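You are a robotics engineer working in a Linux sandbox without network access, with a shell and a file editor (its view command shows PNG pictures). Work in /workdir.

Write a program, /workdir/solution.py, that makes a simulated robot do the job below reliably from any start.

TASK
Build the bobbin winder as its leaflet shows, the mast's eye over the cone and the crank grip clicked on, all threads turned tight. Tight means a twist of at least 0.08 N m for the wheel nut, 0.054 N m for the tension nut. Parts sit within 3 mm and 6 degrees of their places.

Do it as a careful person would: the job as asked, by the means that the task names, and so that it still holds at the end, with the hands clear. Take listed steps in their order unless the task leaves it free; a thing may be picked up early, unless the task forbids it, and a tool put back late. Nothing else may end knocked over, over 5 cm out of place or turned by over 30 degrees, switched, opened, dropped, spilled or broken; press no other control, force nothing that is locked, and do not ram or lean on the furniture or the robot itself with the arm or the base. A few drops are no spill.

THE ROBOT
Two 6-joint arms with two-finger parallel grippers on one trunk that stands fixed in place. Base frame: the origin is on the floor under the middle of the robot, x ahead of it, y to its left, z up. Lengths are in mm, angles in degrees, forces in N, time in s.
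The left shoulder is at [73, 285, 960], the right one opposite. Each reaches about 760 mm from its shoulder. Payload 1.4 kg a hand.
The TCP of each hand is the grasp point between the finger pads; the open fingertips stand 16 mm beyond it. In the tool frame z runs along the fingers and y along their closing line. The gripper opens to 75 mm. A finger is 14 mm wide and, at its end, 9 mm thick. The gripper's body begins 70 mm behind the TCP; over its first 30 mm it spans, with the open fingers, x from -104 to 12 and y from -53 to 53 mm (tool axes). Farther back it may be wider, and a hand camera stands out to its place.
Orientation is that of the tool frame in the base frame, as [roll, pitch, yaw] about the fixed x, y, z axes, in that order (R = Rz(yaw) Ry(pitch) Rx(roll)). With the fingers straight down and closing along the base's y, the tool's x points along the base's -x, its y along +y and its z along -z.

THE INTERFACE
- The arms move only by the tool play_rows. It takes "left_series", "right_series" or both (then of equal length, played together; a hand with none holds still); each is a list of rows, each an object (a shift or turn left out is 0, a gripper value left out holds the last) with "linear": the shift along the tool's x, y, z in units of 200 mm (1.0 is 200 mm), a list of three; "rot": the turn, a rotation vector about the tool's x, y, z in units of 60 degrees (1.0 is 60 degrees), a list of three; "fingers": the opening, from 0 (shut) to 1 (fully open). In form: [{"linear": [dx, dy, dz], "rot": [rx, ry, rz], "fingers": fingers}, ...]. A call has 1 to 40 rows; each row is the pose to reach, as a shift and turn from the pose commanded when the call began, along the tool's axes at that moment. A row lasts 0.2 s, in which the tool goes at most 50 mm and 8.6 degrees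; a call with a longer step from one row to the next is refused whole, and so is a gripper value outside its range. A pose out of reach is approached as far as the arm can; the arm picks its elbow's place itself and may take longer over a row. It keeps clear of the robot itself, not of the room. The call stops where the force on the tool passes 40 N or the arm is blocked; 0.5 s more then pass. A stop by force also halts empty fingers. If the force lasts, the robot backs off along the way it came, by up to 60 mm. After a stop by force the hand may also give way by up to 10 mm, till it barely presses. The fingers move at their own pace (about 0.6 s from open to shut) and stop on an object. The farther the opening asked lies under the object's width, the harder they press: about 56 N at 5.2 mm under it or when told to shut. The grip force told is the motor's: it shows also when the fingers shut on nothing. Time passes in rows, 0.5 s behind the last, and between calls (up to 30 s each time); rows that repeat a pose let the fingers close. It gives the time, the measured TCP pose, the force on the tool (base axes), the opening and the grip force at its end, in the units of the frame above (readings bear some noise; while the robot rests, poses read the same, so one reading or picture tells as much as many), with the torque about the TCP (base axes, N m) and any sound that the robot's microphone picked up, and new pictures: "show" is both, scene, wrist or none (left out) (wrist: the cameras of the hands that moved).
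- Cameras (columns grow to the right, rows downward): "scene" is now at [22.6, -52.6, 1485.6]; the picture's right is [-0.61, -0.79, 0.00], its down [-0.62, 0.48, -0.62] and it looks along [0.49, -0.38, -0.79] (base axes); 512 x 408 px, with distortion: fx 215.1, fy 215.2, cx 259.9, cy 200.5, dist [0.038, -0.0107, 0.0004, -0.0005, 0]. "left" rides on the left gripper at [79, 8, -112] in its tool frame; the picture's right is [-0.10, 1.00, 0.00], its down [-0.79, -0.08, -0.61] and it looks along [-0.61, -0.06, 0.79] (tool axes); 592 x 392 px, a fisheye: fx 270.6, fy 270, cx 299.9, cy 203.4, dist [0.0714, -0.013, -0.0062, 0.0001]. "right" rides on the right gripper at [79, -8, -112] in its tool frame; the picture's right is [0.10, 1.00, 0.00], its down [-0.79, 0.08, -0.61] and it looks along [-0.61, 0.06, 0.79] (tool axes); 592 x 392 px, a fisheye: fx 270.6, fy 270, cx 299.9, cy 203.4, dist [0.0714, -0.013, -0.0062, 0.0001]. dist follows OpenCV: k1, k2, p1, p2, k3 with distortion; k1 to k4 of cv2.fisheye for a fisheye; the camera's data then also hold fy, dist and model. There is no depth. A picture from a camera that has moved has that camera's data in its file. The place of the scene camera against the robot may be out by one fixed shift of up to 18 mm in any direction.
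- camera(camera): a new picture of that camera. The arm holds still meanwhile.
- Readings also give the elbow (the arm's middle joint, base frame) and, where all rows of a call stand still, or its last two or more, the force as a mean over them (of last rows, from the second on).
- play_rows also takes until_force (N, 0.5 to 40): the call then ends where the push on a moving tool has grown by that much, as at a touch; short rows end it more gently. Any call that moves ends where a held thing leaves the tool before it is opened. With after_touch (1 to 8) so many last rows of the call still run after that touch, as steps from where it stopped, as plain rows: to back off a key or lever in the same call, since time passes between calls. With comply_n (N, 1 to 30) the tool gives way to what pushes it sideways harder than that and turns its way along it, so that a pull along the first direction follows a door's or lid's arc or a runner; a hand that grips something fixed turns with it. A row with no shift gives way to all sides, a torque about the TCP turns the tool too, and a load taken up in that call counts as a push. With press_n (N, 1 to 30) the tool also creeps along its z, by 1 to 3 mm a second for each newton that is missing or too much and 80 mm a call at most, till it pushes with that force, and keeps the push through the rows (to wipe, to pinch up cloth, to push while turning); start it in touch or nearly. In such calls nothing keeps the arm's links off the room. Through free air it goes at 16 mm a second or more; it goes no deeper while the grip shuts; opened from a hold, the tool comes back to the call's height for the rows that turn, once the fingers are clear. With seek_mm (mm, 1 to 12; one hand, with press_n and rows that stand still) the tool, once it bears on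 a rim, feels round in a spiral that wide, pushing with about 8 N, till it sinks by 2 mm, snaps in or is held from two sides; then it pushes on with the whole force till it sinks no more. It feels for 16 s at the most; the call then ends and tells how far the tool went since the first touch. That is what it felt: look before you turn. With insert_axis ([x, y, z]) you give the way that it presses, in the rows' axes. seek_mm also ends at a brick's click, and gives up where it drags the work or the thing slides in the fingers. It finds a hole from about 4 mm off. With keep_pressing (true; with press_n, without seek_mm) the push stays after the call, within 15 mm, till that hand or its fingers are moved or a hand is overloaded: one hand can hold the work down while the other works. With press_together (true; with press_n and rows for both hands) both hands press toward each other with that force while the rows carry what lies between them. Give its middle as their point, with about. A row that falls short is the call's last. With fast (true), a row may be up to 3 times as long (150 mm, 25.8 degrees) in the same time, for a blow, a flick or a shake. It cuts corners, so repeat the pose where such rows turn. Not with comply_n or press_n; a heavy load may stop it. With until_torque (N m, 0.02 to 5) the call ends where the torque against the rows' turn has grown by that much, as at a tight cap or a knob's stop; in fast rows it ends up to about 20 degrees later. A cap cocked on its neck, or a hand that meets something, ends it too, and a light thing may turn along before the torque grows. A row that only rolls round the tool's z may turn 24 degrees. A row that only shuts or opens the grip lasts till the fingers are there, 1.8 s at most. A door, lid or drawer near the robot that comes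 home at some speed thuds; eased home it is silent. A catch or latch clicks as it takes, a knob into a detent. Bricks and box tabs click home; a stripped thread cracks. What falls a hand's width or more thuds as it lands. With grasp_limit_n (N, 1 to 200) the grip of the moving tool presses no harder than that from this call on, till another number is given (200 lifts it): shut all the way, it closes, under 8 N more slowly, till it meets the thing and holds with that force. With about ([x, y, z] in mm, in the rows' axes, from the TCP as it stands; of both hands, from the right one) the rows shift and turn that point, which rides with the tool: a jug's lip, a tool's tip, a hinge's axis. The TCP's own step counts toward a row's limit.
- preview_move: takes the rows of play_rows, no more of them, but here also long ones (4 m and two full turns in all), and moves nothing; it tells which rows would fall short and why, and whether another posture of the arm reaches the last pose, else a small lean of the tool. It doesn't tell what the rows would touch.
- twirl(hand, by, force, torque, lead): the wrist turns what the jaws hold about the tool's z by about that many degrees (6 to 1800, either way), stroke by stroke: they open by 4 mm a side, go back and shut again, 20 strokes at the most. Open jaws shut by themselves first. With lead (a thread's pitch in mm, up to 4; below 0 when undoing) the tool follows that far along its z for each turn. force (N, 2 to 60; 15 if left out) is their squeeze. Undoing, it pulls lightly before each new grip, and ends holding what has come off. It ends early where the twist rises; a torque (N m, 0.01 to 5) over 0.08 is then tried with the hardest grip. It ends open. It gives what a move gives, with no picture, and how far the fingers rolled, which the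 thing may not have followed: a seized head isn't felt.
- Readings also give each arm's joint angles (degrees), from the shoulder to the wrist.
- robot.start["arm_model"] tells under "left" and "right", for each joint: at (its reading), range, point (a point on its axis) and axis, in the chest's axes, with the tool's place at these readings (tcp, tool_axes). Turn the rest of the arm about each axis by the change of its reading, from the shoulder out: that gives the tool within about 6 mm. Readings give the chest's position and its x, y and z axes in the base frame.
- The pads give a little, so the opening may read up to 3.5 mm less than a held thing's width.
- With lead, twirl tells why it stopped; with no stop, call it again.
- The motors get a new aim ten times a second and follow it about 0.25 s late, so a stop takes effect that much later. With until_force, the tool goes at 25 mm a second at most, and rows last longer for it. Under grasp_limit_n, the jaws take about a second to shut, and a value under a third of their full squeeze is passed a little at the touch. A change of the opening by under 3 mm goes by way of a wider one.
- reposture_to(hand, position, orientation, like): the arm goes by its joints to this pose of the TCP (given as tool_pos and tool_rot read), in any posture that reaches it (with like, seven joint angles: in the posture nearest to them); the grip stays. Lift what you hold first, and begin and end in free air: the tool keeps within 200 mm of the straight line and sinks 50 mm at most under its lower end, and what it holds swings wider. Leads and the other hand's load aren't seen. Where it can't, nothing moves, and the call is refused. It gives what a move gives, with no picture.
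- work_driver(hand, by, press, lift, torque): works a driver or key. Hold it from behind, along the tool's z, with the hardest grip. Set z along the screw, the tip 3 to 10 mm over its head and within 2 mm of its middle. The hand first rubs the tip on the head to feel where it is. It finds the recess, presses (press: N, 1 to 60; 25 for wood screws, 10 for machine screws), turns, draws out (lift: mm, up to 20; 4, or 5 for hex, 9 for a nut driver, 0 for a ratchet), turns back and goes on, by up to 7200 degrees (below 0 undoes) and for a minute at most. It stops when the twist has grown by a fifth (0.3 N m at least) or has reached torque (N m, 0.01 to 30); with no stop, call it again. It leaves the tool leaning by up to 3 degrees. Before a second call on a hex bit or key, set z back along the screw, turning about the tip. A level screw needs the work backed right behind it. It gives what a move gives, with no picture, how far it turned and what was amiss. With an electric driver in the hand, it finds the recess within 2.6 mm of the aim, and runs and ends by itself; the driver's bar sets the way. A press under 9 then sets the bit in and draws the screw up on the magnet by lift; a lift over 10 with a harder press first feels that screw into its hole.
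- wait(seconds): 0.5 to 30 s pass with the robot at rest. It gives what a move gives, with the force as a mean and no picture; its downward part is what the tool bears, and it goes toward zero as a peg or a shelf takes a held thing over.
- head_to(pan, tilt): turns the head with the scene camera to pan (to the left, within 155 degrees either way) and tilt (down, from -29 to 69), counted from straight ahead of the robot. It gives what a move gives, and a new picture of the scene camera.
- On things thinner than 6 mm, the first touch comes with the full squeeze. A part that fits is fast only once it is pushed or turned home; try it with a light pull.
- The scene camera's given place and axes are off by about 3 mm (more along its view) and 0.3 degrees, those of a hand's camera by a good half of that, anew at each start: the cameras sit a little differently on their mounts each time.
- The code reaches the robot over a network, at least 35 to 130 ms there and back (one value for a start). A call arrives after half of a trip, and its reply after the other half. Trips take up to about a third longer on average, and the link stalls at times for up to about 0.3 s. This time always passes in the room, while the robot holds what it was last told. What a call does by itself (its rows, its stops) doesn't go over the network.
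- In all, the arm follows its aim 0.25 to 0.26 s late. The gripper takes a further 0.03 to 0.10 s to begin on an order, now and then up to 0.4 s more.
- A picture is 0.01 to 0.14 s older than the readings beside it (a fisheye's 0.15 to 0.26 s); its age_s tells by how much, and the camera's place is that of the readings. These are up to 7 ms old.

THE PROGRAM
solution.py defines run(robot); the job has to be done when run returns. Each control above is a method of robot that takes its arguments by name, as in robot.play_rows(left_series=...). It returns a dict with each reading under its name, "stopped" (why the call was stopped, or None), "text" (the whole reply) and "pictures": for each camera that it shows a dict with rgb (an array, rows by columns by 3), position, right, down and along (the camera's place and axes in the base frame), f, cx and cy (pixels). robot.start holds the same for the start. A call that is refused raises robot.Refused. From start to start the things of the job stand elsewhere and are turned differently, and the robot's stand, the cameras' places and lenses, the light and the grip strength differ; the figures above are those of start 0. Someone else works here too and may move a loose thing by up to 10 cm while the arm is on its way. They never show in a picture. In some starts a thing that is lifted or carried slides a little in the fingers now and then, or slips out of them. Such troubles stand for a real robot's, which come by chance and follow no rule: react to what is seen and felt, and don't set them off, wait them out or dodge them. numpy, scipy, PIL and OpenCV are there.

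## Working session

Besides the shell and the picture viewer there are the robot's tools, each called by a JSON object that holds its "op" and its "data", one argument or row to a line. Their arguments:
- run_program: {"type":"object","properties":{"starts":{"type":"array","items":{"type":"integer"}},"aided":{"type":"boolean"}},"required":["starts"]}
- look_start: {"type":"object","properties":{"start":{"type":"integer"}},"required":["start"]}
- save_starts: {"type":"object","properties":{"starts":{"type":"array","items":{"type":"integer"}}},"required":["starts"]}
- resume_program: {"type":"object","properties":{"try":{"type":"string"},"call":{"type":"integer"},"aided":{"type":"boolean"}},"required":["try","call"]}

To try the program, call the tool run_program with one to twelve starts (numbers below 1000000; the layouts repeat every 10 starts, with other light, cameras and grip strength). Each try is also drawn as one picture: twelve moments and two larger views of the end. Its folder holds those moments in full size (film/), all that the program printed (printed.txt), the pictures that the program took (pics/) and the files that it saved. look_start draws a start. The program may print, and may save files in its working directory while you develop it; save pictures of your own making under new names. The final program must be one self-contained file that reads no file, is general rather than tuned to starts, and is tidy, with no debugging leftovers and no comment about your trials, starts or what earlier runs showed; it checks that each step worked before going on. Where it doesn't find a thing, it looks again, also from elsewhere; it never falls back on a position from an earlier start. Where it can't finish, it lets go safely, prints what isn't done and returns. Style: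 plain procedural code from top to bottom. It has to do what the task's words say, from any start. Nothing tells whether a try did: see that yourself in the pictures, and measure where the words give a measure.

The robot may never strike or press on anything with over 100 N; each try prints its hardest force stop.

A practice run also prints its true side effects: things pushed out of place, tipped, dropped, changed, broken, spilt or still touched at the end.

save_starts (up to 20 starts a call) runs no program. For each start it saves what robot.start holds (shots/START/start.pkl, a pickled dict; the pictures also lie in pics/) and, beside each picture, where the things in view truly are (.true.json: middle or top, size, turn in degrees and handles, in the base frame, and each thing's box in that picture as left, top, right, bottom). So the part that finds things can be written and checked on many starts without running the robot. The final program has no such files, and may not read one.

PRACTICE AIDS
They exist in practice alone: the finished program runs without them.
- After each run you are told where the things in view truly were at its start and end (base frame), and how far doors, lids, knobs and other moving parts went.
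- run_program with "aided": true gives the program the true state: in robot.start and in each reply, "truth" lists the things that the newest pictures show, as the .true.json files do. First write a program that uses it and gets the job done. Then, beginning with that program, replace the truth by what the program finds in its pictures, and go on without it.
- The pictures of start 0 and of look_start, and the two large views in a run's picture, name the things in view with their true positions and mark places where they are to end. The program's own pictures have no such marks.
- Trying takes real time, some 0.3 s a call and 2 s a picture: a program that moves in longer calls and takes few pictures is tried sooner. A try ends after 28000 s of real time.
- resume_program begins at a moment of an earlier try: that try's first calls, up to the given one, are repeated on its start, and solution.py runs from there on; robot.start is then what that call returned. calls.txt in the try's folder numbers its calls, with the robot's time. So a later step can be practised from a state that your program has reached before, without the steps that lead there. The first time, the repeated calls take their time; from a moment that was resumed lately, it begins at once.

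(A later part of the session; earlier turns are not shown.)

```bash
cd /workdir; cat src/f_find.py
```

```text
# ------------------------------------------------------------------ finding the parts

def on_bench(points, margin=0.0):
    """Which points lie over the part of the bench where the winder's parts can be."""
    x, y = np.moveaxis(apply(inv(job.bench), points)[..., :2], -1, 0)
    return (x > -430 + margin) & (x < 200) & (y > margin - job.wall) & (y < 160 - margin) & (
        apply(inv(job.leaflet), points)[..., 0] < 200 * (y < (inv(job.bench) @ job.leaflet)[1, 3] - LEAFLET_WIDTH / 2) - margin)


def tints(view):
    """For each pixel, how much lighter, redder and yellower than the table it is."""
    if not hasattr(view, "tints"):
        r, g, b = np.moveaxis(np.log(view.rgb.astype(np.float32) + 10), 2, 0)
        image = np.dstack([(r + g + b) / 3, r - g, g - b])
        uv = np.stack(np.meshgrid(np.arange(4, image.shape[1], 8.0), np.arange(4, image.shape[0], 8.0)), -1)
        table = shown(view, uv) & on_bench(at_height(view, uv, TABLE), 15).reshape(uv.shape[:2])
        cells = sample(image, uv)
        usual = np.median(cells[table if table.sum() > 20 else shown(view, uv)], 0)
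        plain = (table & np.all(abs(cells - usual) < (0.35, 0.06, 0.06), -1)).astype(np.float32)
        light = cv2.GaussianBlur(plain * (cells[..., 0] - usual[0]), (0, 0), 4) / (cv2.GaussianBlur(plain, (0, 0), 4) + 0.02)
        view.tints = image - usual
        view.tints[..., 0] -= cv2.resize(light, image.shape[1::-1])
    return view.tints


def silhouette(view, shape, T, cover):
    """Pixels that a shape at T covers, and the solids in cover leave open."""
    corners = pixels(view, np.vstack([apply(s.T, np.array([(x, y, z) for x in (-1, 1) for y in (-1, 1) for z in s.z[[0, -1]]])
                                            * np.r_[s.half + s.r.max(), 1]) for s in placed(shape, T)]))
    low, high = corners.min(0), corners.max(0)
    step = max(np.sqrt(np.prod(high - low) / 500), 0.7)
    uv = np.stack(np.meshgrid(np.arange(low[0], high[0], step), np.arange(low[1], high[1], step)), -1).reshape(-1, 2)
    uv = uv[shown(view, uv)] if len(uv) else uv
    if len(uv) < 10:
        return uv[:0]
    eye, along = view.T[:3, 3], rays(view, uv)
    covered = np.any([hides(s, eye + 1000 * along, eye) for s in placed(shape, T)], 0)
    for s in cover:
        covered &= ~hides(s, eye + (norm(T[:3, 3] - eye) - 12) * along, eye)
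    return uv[covered]


def likeness(tint, kind):
    """How well pixels match the colour of this kind of thing, from 0 to 1."""
    light, red, yellow = LOOKS[kind]
    hue = np.exp(-0.5 * ((tint[..., 1] - red) ** 2 + (tint[..., 2] - yellow) ** 2) / (0.05 + 0.22 * np.hypot(red, yellow)) ** 2)
    return hue * np.clip(tint[..., 0] / light, 0, 1) if light else hue


def sharpness(view, points):
    """How well a picture shows these points; zero where it doesn't."""
    eye = view.T[:3, 3]
    over_trunk = eye[0] + (points[..., 0] - eye[0]) * (eye[2] - 855) / (eye[2] - points[..., 2]) < 172
    return shown(view, pixels(view, points)) * ~(over_trunk & (eye[2] > 855)) * (200 / norm(points - eye, axis=-1)) ** 3


def best_views(views, point, count):
    rated = sorted(((sharpness(view, point + [(0, 0, 0), (12, 0, 0), (-12, 0, 0), (0, 12, 0), (0, -12, 0)]).min(), i)
                    for i, view in enumerate(views)), reverse=True)
    return [views[i] for rate, i in rated[:count] if rate > 0.15 * rated[0][0]]


def blur_of(view, thing):
    """The doubt about the camera's own pose, as it bears on a thing in the picture."""
    return np.diag(np.repeat([0.3, 0.5 + norm(thing.T[:3, 3] - view.T[:3, 3]) / 200], 3) ** 2)


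def fit_thing(view, thing, search=0.0):
    cover = others(thing, thing.T[:3, 3])
    found = fit(view, thing.shape, thing.T, thing.doubt + blur_of(view, thing), search, cover)
    covered = silhouette(view, thing.shape, found.T, cover)
    found.colour = likeness(sample(tints(view), covered), thing.kind).mean() if len(covered) else 0.0
    found.good = found.score > 0.42 and found.colour > 0.15
    return found


def sight(view, thing, search=0.0):
    """Fits a thing in a picture; a good fit corrects its pose and narrows the doubt about it."""
    found, blur = fit_thing(view, thing, search), blur_of(view, thing)
    if found.good:
        weight = found.info - found.info @ np.linalg.solve(found.info + inv(blur), found.info)
        thing.T = thing.T @ motion(thing.doubt @ np.linalg.solve(thing.doubt + blur, step_of(inv(thing.T) @ found.T)))
        thing.doubt = inv(inv(thing.doubt) + weight)
    return found


def suppose(thing, T, across, tipping=0.3, high=0.3):
    """Takes a thing to be at T, give or take so many mm across, degrees of tipping and mm in height."""
    round_ = lean(T) < 20 and thing.kind not in ("board", "block", "wheel", "mast")
    frame = np.kron(np.eye(2), T[:3, :3])
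    thing.T, thing.doubt = T, frame.T @ np.diag(np.square([tipping, tipping, 0.3 if round_ else 3, across, across, high])) @ frame


def middle_of(thing):
    return apply(thing.T, (-12, -8, 90) if thing.kind == "mast" else (0, 0, thing.shape[0].z[-1] / 2))


CELL = 2.0
BENCH_GRID = np.stack(np.meshgrid(np.arange(-450, 200, CELL), np.arange(-640, 180, CELL), [0], indexing="ij"), -1)[:, :, 0]


def bench_map(views, kind, height):
    """Points of the bench at this height, and how much all pictures together show this kind's colour there."""
    points = apply(job.bench, BENCH_GRID + height * UP)
    total, weights = np.zeros(points.shape[:2]), np.full(points.shape[:2], 0.01)
    for view in views:
        if height not in view.maps:
            view.maps[height] = pixels(view, points).astype(np.float32), sharpness(view, points).astype(np.float16)
        uv, weight = view.maps[height]
        total += weight * cv2.remap(likeness(tints(view), kind).astype(np.float32), uv, None, cv2.INTER_LINEAR)
        weights += weight
    return points, (total / weights).astype(np.float32)


def patches(views, kind, height, half, radius, count, taken):
    """Level poses, best first, of patches of this kind's colour that have the form of a rounded slab."""
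    points, like = bench_map(views, kind, height)
    side = np.arange(-int((max(half) + radius + 14) / CELL), int((max(half) + radius + 14) / CELL) + 1) * CELL
    cells, yaws, scores = np.stack(np.meshgrid(side, side, indexing="ij"), -1), np.arange(0, 180, min(180, 330 / (max(half) + 1e-9))), []
    for yaw in yaws:
        out = norm(np.maximum(abs(cells @ turn("z", yaw)[:2, :2]) - half, 0), axis=-1) - radius
        inside, around = out < 0, (out > 4) & (out < 12)
        scores.append(cv2.filter2D(like, -1, (inside / inside.sum() - 1.3 * around / around.sum()).astype(np.float32)))
    best, found = np.max(scores, 0) * on_bench(points) * np.exp(-(np.maximum(BENCH_GRID[..., 1] - 20, 0) / 70) ** 2), []
    for thing in taken:
        s = placed(thing.shape, thing.T)[0]
        best[norm(np.maximum(abs(apply(inv(s.T), points))[..., :2] - s.half, 0), axis=-1) < s.r.max() + 3] = 0
    while len(found) < count and best.max() > 0.04:
        i, j = np.unravel_index(np.argmax(best), best.shape)
        yaw = heading(job.bench[:3, 0]) + yaws[np.argmax([score[i, j] for score in scores])]
        found.append((best[i, j], shift(*points[i, j, :2], TABLE) @ turn("z", yaw)))
        best[norm(points - points[i, j], axis=-1) < radius + max(half) + 10] = 0
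    return found


def judge(views, thing, search):
    """A guess: how well the thing, as it is supposed to be, explains its best pictures, and its fitted pose."""
    fits = [sight(view, thing, search) for view in best_views(views, middle_of(thing), 3)]
    return Record(rating=sum(found.score + 0.25 * found.colour for found in fits) * 1.1 / (len(fits) + 0.4), T=thing.T, doubt=thing.doubt)


def upright(thing):
    return thing.T is not None and lean(thing.T) < 20


def first(kind):
    return next((thing for thing in job.things if thing.kind == kind and thing.T is not None), None)


def floor_under(points, below, part):
    """The height of the table, or of the highest flat top lower than below, under each point."""
    floor = np.full(points.shape[:-1], TABLE)
    for thing in job.things:
        for s in placed(thing.shape[:1], thing.T) if thing is not part and upright(thing) else ():
            if s.r[0] + s.half.min() > 20:
                top = s.T[2, 3] + s.z[1]
                over = norm(np.maximum(abs(apply(inv(s.T), points)[..., :2]) - s.half, 0), axis=-1) < s.r[0] + 2
                floor = np.where(over & (top < below), np.maximum(floor, top), floor)
    return floor


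def turn_to_crank(views, wheel, within=180):
    """Turns the wheel's pose to where the light top of its crank pin shows; tells whether it showed."""
    poses, light = wheel.T @ turn("z", np.arange(-within, within, 1.5)), 0
    tops, views = apply(poses, [(*CRANK, CRANK_TOP)])[:, 0], best_views(views, wheel.T[:3, 3], 3)
    beside = [apply(poses @ turn("z", angle), [(*CRANK, CRANK_TOP)])[:, 0] for angle in (-10, 10)]
    cover = others(wheel, wheel.T[:3, 3]) + placed(wheel.shape[:1], wheel.T)
    for view in views:
        tint = cv2.GaussianBlur(tints(view), (0, 0), 1.2)
        top, rim = sample(tint, pixels(view, tops)), sample(tint, pixels(view, np.array(beside))).mean(0)
        free = shown(view, pixels(view, tops)) & ~np.any([hides(s, tops, view.T[:3, 3], 2) for s in cover], 0)
        light = light + free * (top[:, 0] - rim[:, 0] - 0.3 * abs(top[:, 1]) + 0.3 * rim[:, 1]) / len(views)
    if np.max(light) < 0.3:
        return False
    found = fit(views[0], wheel.shape[1:], poses[np.argmax(light)], (0.05, 0.05, 0.05, 1.5, 1.5, 0.1), 1.5, cover)
    wheel.T = found.T if found.score > 0.35 and len(views) == 1 else poses[np.argmax(light)]
    return found.score > 0.35


def guess_upright(views, thing):
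    """Guesses about a thing that stands on the table or on one of the board's stands."""
    body, board = thing.shape[0], first("board")
    taken = [t for t in job.things if t is not thing and upright(t)]
    found, guesses = patches(views, thing.kind, 6 * round(min(0.6 * body.z[-1], 24) / 6), body.half, body.r.max(), 9, taken), []
    places = [(strength, T) for strength, T in found if strength > 0.25 * found[0][0]]
    if body.half.any():
        places = [(strength, T @ turn("z", yaw)) for strength, T in places[:4] for yaw in (0, -8, 8, -16, 16)]
    if board and thing.kind in ("washer", "disc"):
        places += [(0.8, T) for T in board.T @ shift(np.array([-60, 0, 60]), 0, STAND)
                   if all(norm((T - t.T)[:2, 3]) > 15 for t in taken)]
    for strength, T in places:
        suppose(thing, T, 7)
        if thing.kind == "wheel":
            judge(views, thing, 16)
            turn_to_crank(views, thing)
            suppose(thing, thing.T, 4)
        guesses.append(judge(views, thing, 6 + 0.3 * max(body.r.max(), body.z[-1] / 2, body.half.min())))
        guesses[-1].rating += 0.25 * strength
    return guesses


def guess_rod(views, rod):
    """Guesses about the rod in either end of its block, where it may lean."""
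    block = first("block")
    guesses = []
    for T in block.T @ shift(np.array([-25, 25]), 0, 6) if block else ():
        suppose(rod, leaning(best_views(views, apply(T, 42 * UP), 3), rod.shape, T, 9, others(rod, T[:3, 3])), 1.5, 1.5)
        guesses.append(judge(views, rod, 3))
        guesses[-1].rating += 0.1
    return guesses


def ridge(views, starts, ends, radius):
    """How clearly the pictures show a thin bar between each start and end."""
    total = np.zeros(starts.shape[:-1])
    for view in views:
        points = starts[..., None, :] + np.linspace(0.1, 0.9, 14)[:, None] * (ends - starts)[..., None, :]
        across = unit(np.cross((ends - starts)[..., None, :], points - view.T[:3, 3]))
        uv = pixels(view, points)
        step = pixels(view, points + across) - uv
        reach = radius + 2 / norm(step, axis=-1, keepdims=True)
        middle, left, right = (sample(tints(view), uv + side * reach * step) for side in (0, 1, -1))
        contrast = np.minimum(norm(middle - left, axis=-1), norm(middle - right, axis=-1)) - 2 * abs(middle[..., 1:]).max(-1) * 0.2
        total = total + (np.clip(contrast, 0, 0.3) * shown(view, uv)).mean(-1)
    return total / max(len(views), 1) / 0.3


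def rate_mast(views, poses):
    """How clearly the pictures show the mast's black foot, its stem and its arm in these poses (rows)."""
    foot, neck, bend, eye = np.moveaxis(apply(poses, [(0, 0, 0), (0, 0, MAST_FOOT), (0, 0, MAST_TOP), (*MAST_EYE, MAST_TOP)]), 1, 0)
    along = apply(poses, np.array([3, 8, 15, 22, 29, 36, 41, -11, -8, 52, 55])[:, None] * UP)
    black = sum(likeness(sample(tints(view), pixels(view, along)), "tyre") for view in views) / len(views)
    sunk = np.maximum(TABLE + 2 - np.minimum(np.minimum(foot[:, 2], bend[:, 2]), eye[:, 2]), 0) / 20 + (eye[:, 2] - TABLE) / 1000
    return np.column_stack([0.5 * ridge(views, foot, neck, 5) + 0.8 * (black[:, :7].mean(1) - black[:, 7:].mean(1)),
                            ridge(views, neck, bend, 2), ridge(views, bend, eye, 2) - sunk])


def polish_mast(views, mast, T):
    """A list with the guess that comes of nudging this pose of the mast, or an empty one."""
    near = best_views(views, apply(T, (0, 0, 90)), 4)
    for size in (1, 0.7, 0.4) if near else ():
        nudges = motion(job.rng.normal(0, size, (300, 6)) * (1.2, 1.2, 4, 1.5, 1.5, 2) * (np.arange(300) > 0)[:, None])
        tried = T @ shift(0, 0, 60) @ nudges @ shift(0, 0, -60)
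        shows = rate_mast(near, tried)
        T, shows = tried[np.argmax(shows.sum(1))], shows[np.argmax(shows.sum(1))]
    if not near or shows.min() < 0.15 or not on_bench(apply(T, [(0, 0, 20), (0, 0, MAST_TOP)]), -15).all():
        return []
    suppose(mast, T, 2, 2, 1.5)
    guess = judge(views, mast, 0)
    solids = obstacles(skip=[mast], room=False) + slabs_of([(placed(LEAFLET, job.leaflet)[0], 9.0)])
    sunk = -clearance(part_balls(placed(mast.shape, guess.T))[:, None, :3], np.zeros(1), solids).min(-1)
    guess.rating = 0.75 * guess.rating + 0.25 * shows.min() + 0.3 * shows.mean() - 0.5 * np.clip(sunk / 5, 0, 1).mean()
    return [guess]


def guess_arm(views, mast, stem, reach):
    """Guesses about a mast whose stem lies along the z axis of this pose, shifted by up to reach."""
    roll, along = (a.ravel() for a in np.meshgrid(np.arange(0, 360, 4.0), np.linspace(-reach, reach, 13)))
    poses, near, guesses = stem @ shift(0, 0, along) @ turn("z", roll), best_views(views, apply(stem, (0, 0, 90)), 4), []
    shows = rate_mast(near, poses).sum(1) if near else None
    for _ in range(3) if near else ():
        guesses += polish_mast(views, mast, poses[np.argmax(shows)])
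        shows[abs(wrap(roll - roll[np.argmax(shows)])) < 30] = -9
    return guesses


def thin_lines(view):
    """The strengths and ends of the clearest thin grey lines in a picture, as if they lay on the base's plate."""
    grid, lines = np.arange(-225, 226, 1.5), []
    frame = shift(*at_height(view, [(view.lens["cx"], 100)], TABLE)[0]) @ shift(0, 0, PLATE)
    colours = flat_map(view, frame, grid, grid)
    colours[~on_bench(apply(frame, np.stack(np.meshgrid(grid, grid, [0], indexing="ij"), -1)[:, :, 0]), 8)] = np.nan
    for yaw in range(0, 180, 2):
        turned = cv2.warpAffine(colours, cv2.getRotationMatrix2D((150, 150), -yaw, 1), (301, 301), borderValue=(np.nan,) * 3)
        left, right = (turned - np.roll(turned, side, 1) for side in (3, -3))
        contrast = np.minimum(abs(left.mean(2)), abs(right.mean(2))) * (left.mean(2) * right.mean(2) > 0) - np.ptp(left + right, axis=2) / 2
        strength = cv2.blur(np.clip(np.nan_to_num(contrast), 0, 0.3), (1, 53))
        i, j = np.unravel_index(np.argmax(strength), strength.shape)
        lines.append((strength[i, j], apply(frame @ turn("z", yaw), [(grid[i] + end, grid[j], 0) for end in (-40, 40)])))
    return [line for k, line in enumerate(lines) if line[0] >= max(lines[(k + near) % 90][0] for near in range(-5, 6))]


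def clearest_lines(views, count):
    """The ends of the clearest thin lines in all pictures, and how they shift for each mm that they lie over the plate."""
    for view in views:
        view.lines = view.lines or thin_lines(view)
    lines = sorted([(strength, ends, view.T[:3, 3] - ends) for view in views for strength, ends in view.lines], key=lambda line: -line[0])
    return [(ends, up / up[:, 2:]) for _, ends, up in lines[:count]]


def guess_by_wire(views, mast):
    """Guesses about a mast whose foot doesn't show, as on the dark base: a picture gives its stem's line, the others its height."""
    heights, stems = np.stack(np.meshgrid(*[np.arange(2, 70, 2.0)] * 2), -1).reshape(-1, 2, 1), []
    for ends, up in clearest_lines(views, 12):
        low, high = np.moveaxis(ends + up * (heights - PLATE), 1, 0)
        shows = ridge(best_views(views, ends.mean(0), 4), low, high, 2) - heights.sum(1)[:, 0] / 2000
        stems.append((shows.max(), (low + high)[np.argmax(shows)] / 2, unit(high - low)[np.argmax(shows)]))
    guesses, tried = [], []
    for _, middle, way in sorted(stems, key=lambda stem: -stem[0]):
        if len(tried) < 2 and all(norm(np.cross(middle - known, way)) > 8 for known in tried):
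            tried.append(middle)
            for sign in (1, -1):
                guesses += guess_arm(views, mast, shift(*middle) @ aligned(UP, sign * way) @ shift(0, 0, -100), 30)
    return guesses


def guess_mast(views, mast):
    """Guesses about the lying mast: first its black foot, then its stem, then its arm."""
    guesses, taken = [], [t for t in job.things if t is not mast and upright(t) and t.kind not in ("block", "rod")]
    for _, foot in patches(views, "tyre", 6, np.array([16.0, 0.0]), 4.5, 5, taken):
        yaw, rise, side = (a.ravel() for a in np.meshgrid(np.r_[-13:14, 167:194], np.arange(-2, 13, 2.0), (-2, 0, 2)))
        poses = foot @ turn("z", yaw) @ shift(0, side, 5) @ turn("y", 90 - rise) @ shift(0, 0, -MAST_FOOT / 2)
        stems = ridge(best_views(views, foot[:3, 3], 4), *np.moveaxis(apply(poses, [(0, 0, MAST_FOOT), (0, 0, MAST_TOP)]), 1, 0), 2)
        if stems.max() > 0.15:
            guesses += guess_arm(views, mast, poses[np.argmax(stems - rise / 300)], 12)
    return guesses + (guess_by_wire(views, mast) if job.attempt and all(guess.rating < 0.9 for guess in guesses) else [])


def on_its_side(part):
    """The pose in which a turned part lies on a level floor, with its middle over the origin."""
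    body = part.shape[0]
    poses = turn("y", np.arange(80, 125, 0.5)) @ shift(0, 0, -body.z[-1] / 2)
    heights = -apply(poses, np.column_stack([body.r, 0 * body.r, body.z]))[..., 2].min(1)
    return shift(0, 0, heights.min()) @ poses[np.argmin(heights)]


def rate_rod(views, T):
    """How clearly the pictures show a thin bar at T that ends where the rod does, unlike an edge, a seam or the mast's wire."""
    before, after, own = ridge(views, *apply(T, np.array([[-30, 88, 15], [-3, 115, 85]])[..., None] * UP), 3)
    return own - max(before, after)


def best_outline(views, part, place, rest, reach, slabs):
    """How strongly, and in which pose, the pictures best show a part that rests freely on the floor round this place."""
    grid, body = np.arange(-reach, reach + 0.1, 1.25), part.shape[0]
    places = place @ shift(*np.meshgrid(grid, grid), 0).reshape(-1, 4, 4)
    spots, room = places[:, :3, 3], np.array([6 + 0.7 * min(body.r.max(), body.z[-1] / 2)])
    floors = floor_under(spots + 7 * turn("z", np.arange(0, 360, 90))[:, None, :3, 0], np.inf, part)
    free = np.all(abs(floors - spots[:, 2]) < 1, 0) & on_bench(spots, 15)
    free &= clearance(spots[:, None] + (room + 2) * UP, room, slabs, 1.0).min(-1) > 0
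    near = best_views(views, apply(place @ rest, body.z[-1] / 2 * UP), 2) if free.any() else []
    strength = free * sum(cv2.dilate(outline_strength(view, part.shape, place @ rest, places @ rest, ()).reshape(len(grid), -1), None).ravel()
                          for view in near) / (len(near) + 0.4)
    best = places[np.argmax(strength)] @ rest
    return strength.max() * (0.4 + rate_rod(near, best) if part.kind == "rod" else 1), best


def fallen_poses(views, part):
    """The likeliest poses of a part that has fallen: it may stand on top of other things, or lie on its side."""
    body, points, slabs = part.shape[0], apply(job.bench, BENCH_GRID[::4, ::4]), obstacles(skip=[part], room=False)
    floors, radius, side = floor_under(points, np.inf, part), np.median(body.r), on_its_side(part)
    seen = on_bench(points) & (np.max([sharpness(view, points) for view in views], 0) > 0.15)
    tiles = np.dstack([40 * np.round(points[..., :2] / 40), floors])[seen & ((floors > TABLE) | (part.kind == "rod"))]
    starts = [(shift(*tile), np.eye(4), 20) for tile in np.unique(tiles, axis=0)]
    for floor in (0, PLATE) if body.z[-1] > body.r.max() else ():
        if part.kind == "rod":
            lines = [ends + up * (floor + radius - PLATE) - radius * UP for ends, up in clearest_lines(views, 24)]
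            starts += [(shift(*(a + b) / 2) @ turn("z", heading(b - a) + yaw), side, 20) for a, b in lines for yaw in (0, 180)]
        else:
            taken = [t for t in job.things if t is not part and upright(t) and (t is not job.base or not floor)]
            found = patches(views, part.kind, floor + 6 * round(radius / 6), np.array([max(body.z[-1] / 2 - radius, 0), 0]), radius, 3, taken)
            starts += [(T @ shift(0, 0, floor) @ turn("z", yaw), side, 10) for _, T in found for yaw in range(0, 360, 10)]
    found = sorted((best_outline(views, part, *start, slabs) for start in starts), key=lambda best: -best[0])
    return [T for strength, T in found[:10] if strength > 0]


def guess_at(views, part, T):
    suppose(part, T, 2)
    guess = judge(views, part, 3)
    if part.kind == "rod":
        guess.rating += 0.7 * rate_rod(best_views(views, middle_of(part), 3), guess.T) - 0.1
    return guess


def misses_at(thing, T):
    return sum(norm((missed - T)[:2, 3]) < 60 for missed in thing.missed)


def guesses_about(views, thing, leads=()):
    """Guesses about a thing, also at the poses in leads, best first.

    One beyond the tape is likelier to be a part of the other kit, and one where the fingers have missed to be an illusion.
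    """
    guesses = {"mast": guess_mast, "rod": guess_rod}.get(thing.kind, guess_upright)(views, thing)
    guesses += [guess_at(views, thing, T) for T in leads]
    thing.T = None
    return sorted(guesses, key=lambda g: np.clip((inv(job.bench) @ g.T)[1, 3] / 400, 0, 0.2) + 0.07 * misses_at(thing, g.T) - g.rating)


def find(views, thing):
    """Finds a thing in these pictures; where they leave a doubt, it adds closer ones of the likeliest places."""
    checked, leads = [], []
    if job.attempt and thing.kind in GRIPS and thing.kind != "mast" and all(g.rating < 0.9 for g in guesses_about(views, thing)):
        leads = fallen_poses(views, thing)
    for _ in range(6):
        guesses = guesses_about(views, thing, leads)
        if not guesses:
            return False
        best = guesses[0]
        rival = max([g.rating for g in guesses if norm((g.T - best.T) @ (-30, 0, 0, 1) if thing.kind == "mast" else (g.T - best.T)[:3, 3]) > 15
                     and thing.kind != "disc"], default=0)
        unchecked = [g for g in guesses if all(norm((g.T - T)[:3, 3]) > 25 for T in checked)]
        if best.rating > max(0.8, rival + 0.2) or best.rating > 0.7 and not any(g is best for g in unchecked):
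            thing.T, thing.doubt = best.T, best.doubt
            return True
        if not unchecked:
            return False
        thing.T = unchecked[0].T
        checked.append(thing.T)
        views.append(look_at(middle_of(thing), 200, before=best_views(views, middle_of(thing), 1), skip=[thing]))
    thing.T = None
    return False


def find_parts(views):
    """Finds the plainest things first, since they tell where the others can't be."""
    for kind in ("wheel", "cone", "board", "block", "rod", "washer", "disc", "disc", "seat", "crank grip", "bobbin",
                 "tension nut", "tyre", "wheel nut", "mast", "spindle", "spring"):
        find(views, new_thing(kind))
```

```bash
cd /workdir; sed -n 1,400p src/h_handle.py
```

```text
# ------------------------------------------------------------------ making sure of a thing

HOLDERS = {"washer": "board", "disc": "board", "rod": "block"}


def recalibrate():
    calibrate()
    for thing in job.things:
        if thing.seat is not None:
            thing.T = job.base.T @ thing.seat


def find_base_again():
    """Looks for the base round its last place. If it has moved, the earlier sightings keep the old site."""
    views = []
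    for distance, search in ((260, 20), (380, 110), (380, 110)):
        views.append(look_at(job.base.T[:3, 3] + PLATE * UP, distance, before=views))
        found = sight_base(views[-1], search, keep=False)
        if found.good:
            moved = step_of(inv(job.base.T) @ found.T)
            if norm(moved[2:5] * (2, 1, 1)) > 6:
                old = Record(T=job.base.T)
                for sighting in job.sightings:
                    sighting.site = old if sighting.site is job.base else sighting.site
                job.base.T = old.T @ motion(moved * (0, 0, 1, 1, 1, 0))
            remember(found, job.base)
            return recalibrate()
    raise Trouble("the base was not found")


def check_holder(views, holder):
    """Looks whether the board or the block has been moved."""
    stood = holder.T
    if stood is not None:
        suppose(holder, stood, 4)
        if judge(views, holder, 8).rating > 0.62:
            return
    holder.T = None
    holder.T = holder.T if find(views, holder) else stood


def find_again(thing):
    """Looks for a thing that isn't where it was: round that place first, then all over the bench."""
    last, thing.T, thing.seat = thing.T, None, None
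    holder = next((t for t in job.things if t.kind == HOLDERS.get(thing.kind)), None)
    views = [] if last is None else [look_at(np.r_[last[:2, 3], TABLE], 260)]
    for more in (list, scan_bench):
        views += more()
        if views and holder:
            check_holder(views, holder)
        if views and find(views, thing):
            return
    raise Trouble(f"the {thing.kind} was not found")


def inspect_mast(mast, hands):
    """Settles the lying mast's pose with three pictures by one hand, and anew if it lies elsewhere; tells whether it showed."""
    for _ in range(3):
        last, spot, views = mast.T, np.r_[middle_of(mast)[:2], TABLE + 8], []
        for _ in range(3):
            views.append(look_at(spot, 230, [views[0].hand] if views else hands, views, [mast]))
        best = max(polish_mast(views, mast, last) + guesses_about(views, mast), default=Record(rating=0, T=last, doubt=mast.doubt),
                   key=lambda guess: guess.rating - min(norm((guess.T - last)[:3, 3]) / 250, 0.5) ** 2)
        mast.T, mast.doubt, hands = best.T, best.doubt, HANDS
        if best.rating < 0.65 or norm((middle_of(mast) - spot)[:2]) < 30:
            return best.rating > 0.72
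    return False


def inspect(thing, hands=HANDS):
    """Makes sure of a loose thing's pose with a close look from above, and from another side if need be."""
    views = []
    if thing.kind == "mast":
        if thing.T is not None and inspect_mast(thing, hands):
            return
        find_again(thing)
        found = thing.T
        thing.T = thing.T if inspect_mast(thing, HANDS) else found
        return
    if thing.T is not None and misses_at(thing, thing.T) != 2:
        suppose(thing, thing.T, 4, 2 if thing.kind == "rod" else 0.3)
        for _ in range(2):
            views.append(look_at(middle_of(thing), 190, hands, views, [thing]))
            if thing.kind == "wheel" and sight(views[-1], thing, 10).good:
                turn_to_crank(views, thing)
            found = sight(views[-1], thing, 10)
            if found.good and found.score > 0.42 + 0.03 * job.attempt:
                return
    find_again(thing)


def anchor(view, keep=True, usual=np.eye(4)):
    """Corrects a picture's camera pose by the base in it, or else by the usual offset.

    Gives the base's offset as the arm reads it, and whether the base is missing where it should show.
    """
    found = sight_base(view, keep=keep)
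    offset = found.T @ inv(job.base.T) if found.score > 0.5 and found.count > 25 else usual
    view.T = inv(offset) @ view.T
    return offset, found.score <= 0.5 and found.count > 90


def set_seat(thing, T):
    thing.T, thing.seat = T, inv(job.base.T) @ T


def sight_crank(view, within):
    """Corrects how the wheel on its axle is turned; tells whether the crank pin showed."""
    wheel = first("wheel")
    wheel.T = job.base.T @ shift(*AXLE, STEPS[1].rest) @ turn("z", heading(wheel.seat[:3, 0]))
    if not turn_to_crank([view], wheel, within):
        wheel.T = job.base.T @ wheel.seat
        return False
    set_seat(wheel, wheel.T)
    return True


def inspect_crank():
    views, wheel = [], first("wheel")
    for _ in range(3):
        views.append(look_at(middle_of(wheel) + 10 * UP, 190, HANDS, views, [wheel]))
        anchor(views[-1])
        if sight_crank(views[-1], 180):
            return
    raise Trouble("the crank pin was not found")


def fit_seated(views, part, T):
    """Fits a part that should sit at T in all these pictures; gives its mean score and pose."""
    cover, play = others(part, T[:3, 3]), {"rod": 6.5, "mast": 3.0}.get(part.kind)
    doubt = {"cone": (1, 1, 1.5, 3, 3, 1), "mast": (0.7, 0.7, 4, 0.6, 0.6, 1)}.get(part.kind, (1, 1, 1.5, 0.6, 0.6, 1))
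    T = leaning(views, part.shape, T, play, cover) if play else T
    fits = [fit(view, part.shape, T, doubt, 0, cover) for view in views]
    return Record(score=np.mean([found.score * (found.count > 15) for found in fits]),
                  T=T @ motion(np.mean([step_of(inv(T) @ found.T) for found in fits], 0)))


def rod_pose():
    return job.base.T @ shift(*HOLE, STEPS[11].rest)


def sight_rod(view):
    """Corrects how the rod leans in its wide hole, if the picture clearly shows another lean."""
    rod = first("rod")
    found, known = fit_seated([view], rod, rod_pose()), fit(view, rod.shape, rod.T, np.full(6, 0.3), 0, others(rod, rod.T[:3, 3]))
    if found.score > max(0.45, known.score + 0.1) and known.count > 40:
        set_seat(rod, found.T)


def held_doubt(part, hand):
    """How a part may lie otherwise in the fingers, and the likeliest shift. A small part's distance hardly shows, and is kept."""
    ray = unit(part.grasped[:3, 3] - mount(hand)[:3, 3])
    likely, unlikely = 1.5 * np.cross(ray, (0, 1, 0)), 0.25 * ray
    if part.kind == "mast":
        likely, unlikely = 2 * part.axis, 0.5 * np.cross(part.axis, (0, 1, 0))
    if part.kind == "cone":
        likely, unlikely = 4 * part.axis, 2 * np.cross(part.axis, (0, 1, 0))
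    moves = np.array([(0, 0, 0, *likely), (0, 0, 0, *unlikely), (0, 0, 0, 0, 1, 0), (0.5, 0, 0, 0, 0, 0), (0, 1, 0, 0, 0, 0), (0, 0, 0.5, 0, 0, 0)])
    steps = step_of(inv(part.grasped) @ shift(0, 0, PAD) @ motion(moves) @ shift(0, 0, -PAD) @ part.grasped)
    spin = np.diag([0, 0, 2.0 * (part.kind in ("mast", "wheel")), 0, 0, 0]) ** 2
    return steps.T @ steps + spin + 1e-4 * np.eye(6), likely


def sight_held(view, part, touching=False):
    """Corrects the pose of a part in the hand, which may have slid or, if it is long, swung there on the way."""
    if not has_hold(view.hand):
        raise Trouble(f"the {part.kind} has left the hand")
    T, (doubt, likely) = view.T @ inv(mount(view.hand)), held_doubt(part, view.hand)
    cover, pads = others(part, T[:3, 3]), T @ shift(0, 0, PAD)
    starts = np.array([(share, side) for share in ((0, 1, -1, 2, -2) if part.kind in ("mast", "cone") else (0, 1, -1))
                       for side in ((0, 1.5, -1.5) if part.kind == "mast" else (0,))])
    fits = [fit(view, part.shape, T @ shift(*share * likely + (0, side, 0)) @ part.grasped, doubt, 0, cover) for share, side in starts]
    found = fits[np.argmax([f.score for f in fits] - abs(starts) @ (0.04, 0.02))]
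    if found.score < 0.75 * part.clearness and not touching:
        swings = (0, -7, 7, -15, 15, -25, 25) if part.kind in ("mast", "cone", "rod", "wheel") else (0,)
        slips = [(down, angle) for down in (0, 3, 6, 10) for angle in swings]
        fits = [fit(view, part.shape, shift(0, 0, -down) @ pads @ turn("y", angle) @ inv(pads) @ T @ part.grasped, 2 * doubt, 0, cover)
                for down, angle in slips]
        again = fits[np.argmax([f.score for f in fits] - abs(np.array(slips)) @ (0.004, 0.006))]
        if again.score > max(found.score + 0.2, 0.5):
            part.slid += norm(((inv(T) @ again.T) - part.grasped)[:3, 3])
            found, part.grasped = again, inv(T) @ again.T
    part.in_hand = inv(T) @ found.T
    return found


# ------------------------------------------------------------------ taking and laying down

def note_hold(part, before, grasp):
    """Notes a part's pose in the hand once the pads have closed: in their middle, and square to them."""
    pad = apply(grasp, (0, 0, PAD))
    axis = before[:3, :3] @ (UP if off_axis(grasp) < 5 else np.r_[MAST_EYE, 0])
    part.axis, part.clearness, part.slid = unit(axis * (1, 0, 1)), 0.5, 0.0
    square = aligned(axis, part.axis)
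    if off_axis(grasp) > EYE_HOLD:
        square = aligned(before[:3, 2], np.sign(before[1, 2]) * np.array([0, 1.0, 0]))
    part.in_hand = part.grasped = shift(0, 0, PAD) @ square @ shift(0, -apply(before, pad)[1], -PAD) @ before


def approach(hand, part, grasp):
    """Brings the open fingers round the part by sight. A second look counts half, since the fingers then hide some of it."""
    height, touch = middle_of(part)[2], over_floor(part.T @ grasp, part)[0] > 1
    travel(hand, backed_off(tools_for(part, part.T, grasp)), opening(part))
    for search, share in ((8, 1.0), (0, 0.5)):
        seen, part.T = part.T, shift(0, 0, height - middle_of(part)[2]) @ part.T
        found = fit_thing(look(hand), part, search)
        good = found.good or found.score > 0.55
        part.T = seen @ motion(good * share * step_of(inv(seen) @ found.T))
        if search and not good and part.seat is None:
            raise Trouble(f"the {part.kind} isn't where it was")
        target = shift(0, 0, 4 * touch) @ tools_for(part, part.T, grasp)
        if norm((tool(hand) - target)[:3, 3] * (1, 1, 1 - 0.6 * touch)) > 1.6:
            arrive(hand, target)
    if touch:
        land(hand, tools_for(part, part.T, grasp), PAD * UP, 2)
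        relax(hand)


def pick(hand, part, grasp, lift=True):
    """Takes a part in this grasp, and lifts it. A grasp that fails is shunned from then on."""
    arm, width = job.arms[hand], GRIPS[part.kind][0]
    part.missed.append(part.T @ grasp)
    approach(hand, part, grasp)
    before = inv(tool(hand)) @ part.T
    grip(hand, 0)
    if not (has_hold(hand) and 0.6 * width - 2 < arm.width < 1.3 * width + 7):
        part.seat, part.unseen = None, True
        raise Trouble(f"the fingers missed the {part.kind}")
    part.missed.pop()
    note_hold(part, before, grasp)
    arm.holds = part
    if lift:
        part.seat = None
        slide(hand, shift(0, 0, LIFT) @ tool(hand), 8)
        part.clearness = sight_held(look(hand), part).score


def back_away(hand):
    """Draws the hand a little away from where it is, on the freest of a few ways."""
    T = tool(hand)
    ways = np.array([backed_off(T), T @ shift(0, 0, -30), shift(0, 0, 35) @ T, shift(*25 * unit(shoulder(hand) - T[:3, 3]) + 12 * UP) @ T])
    gaps = gaps_at(hand, ways, job.arms[hand].width, obstacles(hand), load_of(hand)).min(-1)
    slide(hand, ways[np.argmax(np.minimum(gaps, 1))], 10)


def let_go(hand):
    """Opens the hand where it is and draws it away."""
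    arm = job.arms[hand]
    relax(hand)
    if arm.holds:
        arm.holds.T, arm.holds.unseen = where(arm.holds), True
    grip(hand, arm.width + MARGIN)
    arm.holds = None
    back_away(hand)


def lay_down(hand, part, T):
    """Lays the held part on the table in the pose T."""
    travel(hand, shift(0, 0, 25) @ T @ inv(part.in_hand))
    sight_held(look(hand), part)
    slide(hand, shift(0, 0, 6) @ T @ inv(part.in_hand), 6)
    land(hand, T @ inv(part.in_hand), PAD * UP, 2)
    let_go(hand)
    suppose(part, T, 3)


def put_away(hand):
    """Lays the held part on a free place."""
    part = job.arms[hand].holds
    places = free_places(part, 60)
    costs = rate_putting(hand, part, inv(part.in_hand)[None], places)[0]
    if costs.min() > HOPELESS:
        raise Trouble(f"there is no place for the {part.kind}")
    lay_down(hand, part, places.poses[np.argmin(costs)])


def move_aside(part, plan):
    pick(plan.hand, part, plan.grasp)
    lay_down(plan.hand, part, plan.to)


def drag(part, plan):
    """Sets the shut fingertips on a part and draws it over the table."""
    hand, spot = plan.hand, apply(inv(part.T), plan.spot)
    travel(hand, backed_off(plan.tool), 0)
    suppose(part, part.T, 4, 1, 2)
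    sight(look(hand), part, 8)
    land(hand, shift(*apply(part.T, spot) - plan.spot) @ plan.tool, 16 * UP, 3)
    force_through(hand, loaded(hand, pose(place=np.linspace(0, 1, 20)[:, None] * plan.way) @ tool(hand), 16 * UP, -4.5 * UP))
    part.T = shift(*0.85 * plan.way) @ part.T
    relax(hand)
    back_away(hand)


def fetch(part, step):
    """Takes the part in a grasp that suits its step. What hinders is laid aside; the part itself is dragged or laid elsewhere if need be."""
    for moves in range(6):
        goal = goal_of(step, part)
        if part.seat is None:
            nearest = cheapest(rate_carrying(part, part.T, goal) if part.T is not None else [])
            inspect(part, [nearest.hand] if nearest.cost < HOPELESS else HANDS)
        else:
            suppose(part, part.T, 2, 0.5, 1)
        hinders = hindrance(part)
        if hinders:
            inspect(hinders)
            detour = plan_detour(hinders, None)
            if detour.cost < HOPELESS:
                move_aside(hinders, detour)
                continue
        plan = cheapest(rate_carrying(part, part.T, goal))
        awkward = plan.cost > 40 and part.seat is None
        pull = plan_drag(part) if awkward and part.kind not in TALL and part.T[2, 3] < TABLE + 10 else cheapest([])
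        if pull.cost < HOPELESS and pull.cost + taking_cost(part, shift(*pull.way) @ part.T) + 15 + 15 * moves < taking_cost(part, part.T):
            drag(part, pull)
            continue
        detour = plan_detour(part, goal) if awkward else cheapest([])
        if detour.cost + 10 + 8 * moves < plan.cost:
            move_aside(part, detour)
        elif plan.cost < HOPELESS:
            pick(plan.hand, part, plan.grasp, part.seat is None or part.kind == "mast")
            return plan.hand
        elif pull.cost < HOPELESS:
            drag(part, pull)
        else:
            break
    raise Trouble(f"no hand can bring the {part.kind} to its place")


# ------------------------------------------------------------------ fitting a part on

def plan_work(hand, part, step):
    """Chooses how the held part is turned on its way in, differently at each attempt, and how far a nut is turned in a stroke."""
    goal = goal_of(step, part)
    costs = rate_putting(hand, part, inv(part.in_hand)[None], goal)[0]
    best = np.argmin((with_stroke(costs) if step.twist else costs) + job.rng.uniform(0, 6 * job.attempt * (part.kind != "mast"), len(costs)))
    if costs[best] > HOPELESS:
        raise Trouble(f"the {part.kind} can't be brought to its place in this grasp")
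    stroke = 10.0 * max(np.argmin(np.r_[costs[best - np.arange(1, 17)] < costs[best] + 25, False]), 4) if step.twist else 0.0
    T = where(part) if part.seat is not None and not step.twist else goal.poses[best]
    return Record(hand=hand, part=part, step=step, yaw=yaw_on_base(T), stroke=stroke, offset=np.eye(4), error=np.zeros(3),
                  watched=False, correction=np.zeros(6), mouth=mouth_of(step), seat=step.rest - step.mouth, clear={"crank grip": 20.0, "seat": 34.0}.get(step.kind, 14.0))


def yaw_on_base(T):
    return heading((inv(job.base.T) @ T)[:3, 0])


def mouth_of(step):
    return pose(job.base.T[:3, :3], apply(first(step.host).T, (*step.at, step.mouth)))


def foot_of(work):
    """The place of the held part's foot, from the mouth."""
    return apply(inv(work.mouth) @ where(work.part) @ turn("z", -work.yaw), work.error)


def tool_over(work, place, turned=0.0):
    """The tool's pose with the held part's foot at this place, and turned clockwise by so many degrees."""
    return work.mouth @ pose(place=place) @ turn("z", -turned) @ shift(*-work.error) @ turn("z", work.yaw) @ inv(work.part.in_hand)


def watch(work):
    """Brings the other hand to where its camera best shows the held mast's distance and turn; tells whether it got there."""
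    hand, T = other(work.hand), where(work.part)
    tools = viewpoints(hand, apply(work.mouth, 60 * UP), (200, 240, 290, 350, 420, 500), False, 120)
    if not len(tools):
        return False
    eyes, cost = (tools @ mount(hand))[:, :3, 3], (joints_for(hand, tools)[:, 5] / 130) ** 2
    slabs = obstacles(room=False) + ball_slabs(*arm_balls(work.hand, joints_for(work.hand, tool(work.hand)), hand_balls(4)))
    ray, sweep = unit(T[:3, 3] - (tool(work.hand) @ mount(work.hand))[:3, 3]), unit(T[:3, :3] @ np.cross(UP, (*MAST_EYE, 0)))
    for points, way, weight in (([(0, 0, -12), (0, 0, 10), (0, 0, 35)], ray, 1), ([(*MAST_EYE * k, MAST_TOP) for k in (0.7, 1)], sweep, 0.5)):
        points = apply(T, points)
        free = np.mean([np.clip(sight_gaps(eyes, point, slabs) / 8 + 0.5, 0, 1) for point in points], 0)
        cost += weight * norm(eyes - points[0], axis=1) / 300 / (free * norm(np.cross(unit(eyes - points[0]), way), axis=1) ** 2 + 0.2)
    try:
        go(hand, tools[np.argmin(cost)], 75)
    except Trouble:
        return False
    return True


def fit_along(view, shape, T, moves, cover):
    """Fits a shape that may lie off T by up to three times each of two moves."""
    shares = np.stack(np.meshgrid(*[np.linspace(-3, 3, 31)] * 2), -1).reshape(-1, 2)
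    scores = outline_strength(view, shape, T, T @ motion(shares @ moves), cover) * np.exp(-np.sum(shares ** 2, 1) / 40)
    return fit_edges(view, lambda at: visible_edges(view, shape, at, cover), T @ motion(shares[np.argmax(scores)] @ moves),
                     moves.T @ moves + 0.7 ** 2 * np.eye(6), (3, 3, 2, 2), T)


def sight_from_side(work):
    """Corrects what the holding hand's camera leaves open about the mast: its foot's distance, and its turn about the stem."""
    view, mast, held = look(other(work.hand)), work.part, inv(work.offset) @ tool(work.hand)
    base, T = sight_base(view, 20, keep=False), held @ mast.in_hand
    view.T = job.base.T @ inv(base.T) @ view.T
    ray, swing = unit((inv(T) @ held @ mount(work.hand))[:3, 3]), step_of(inv(mast.in_hand) @ turn("y", 1.5) @ mast.in_hand)
    cover = others(mast, T[:3, 3]) + [solid([(r, -r), (r, r)], at=held @ shift(x, y, z)) for x, y, z, r in hand_balls(4)]
    for piece, move, told in ((mast.shape[:2], (0, 0, 0, *2.5 * ray), (1, 1, 0, 1, 1, 1)), (mast.shape[2:], (0, 0, 8, 0, 0, 0), (0, 0, 1, 0, 0, 0))):
```

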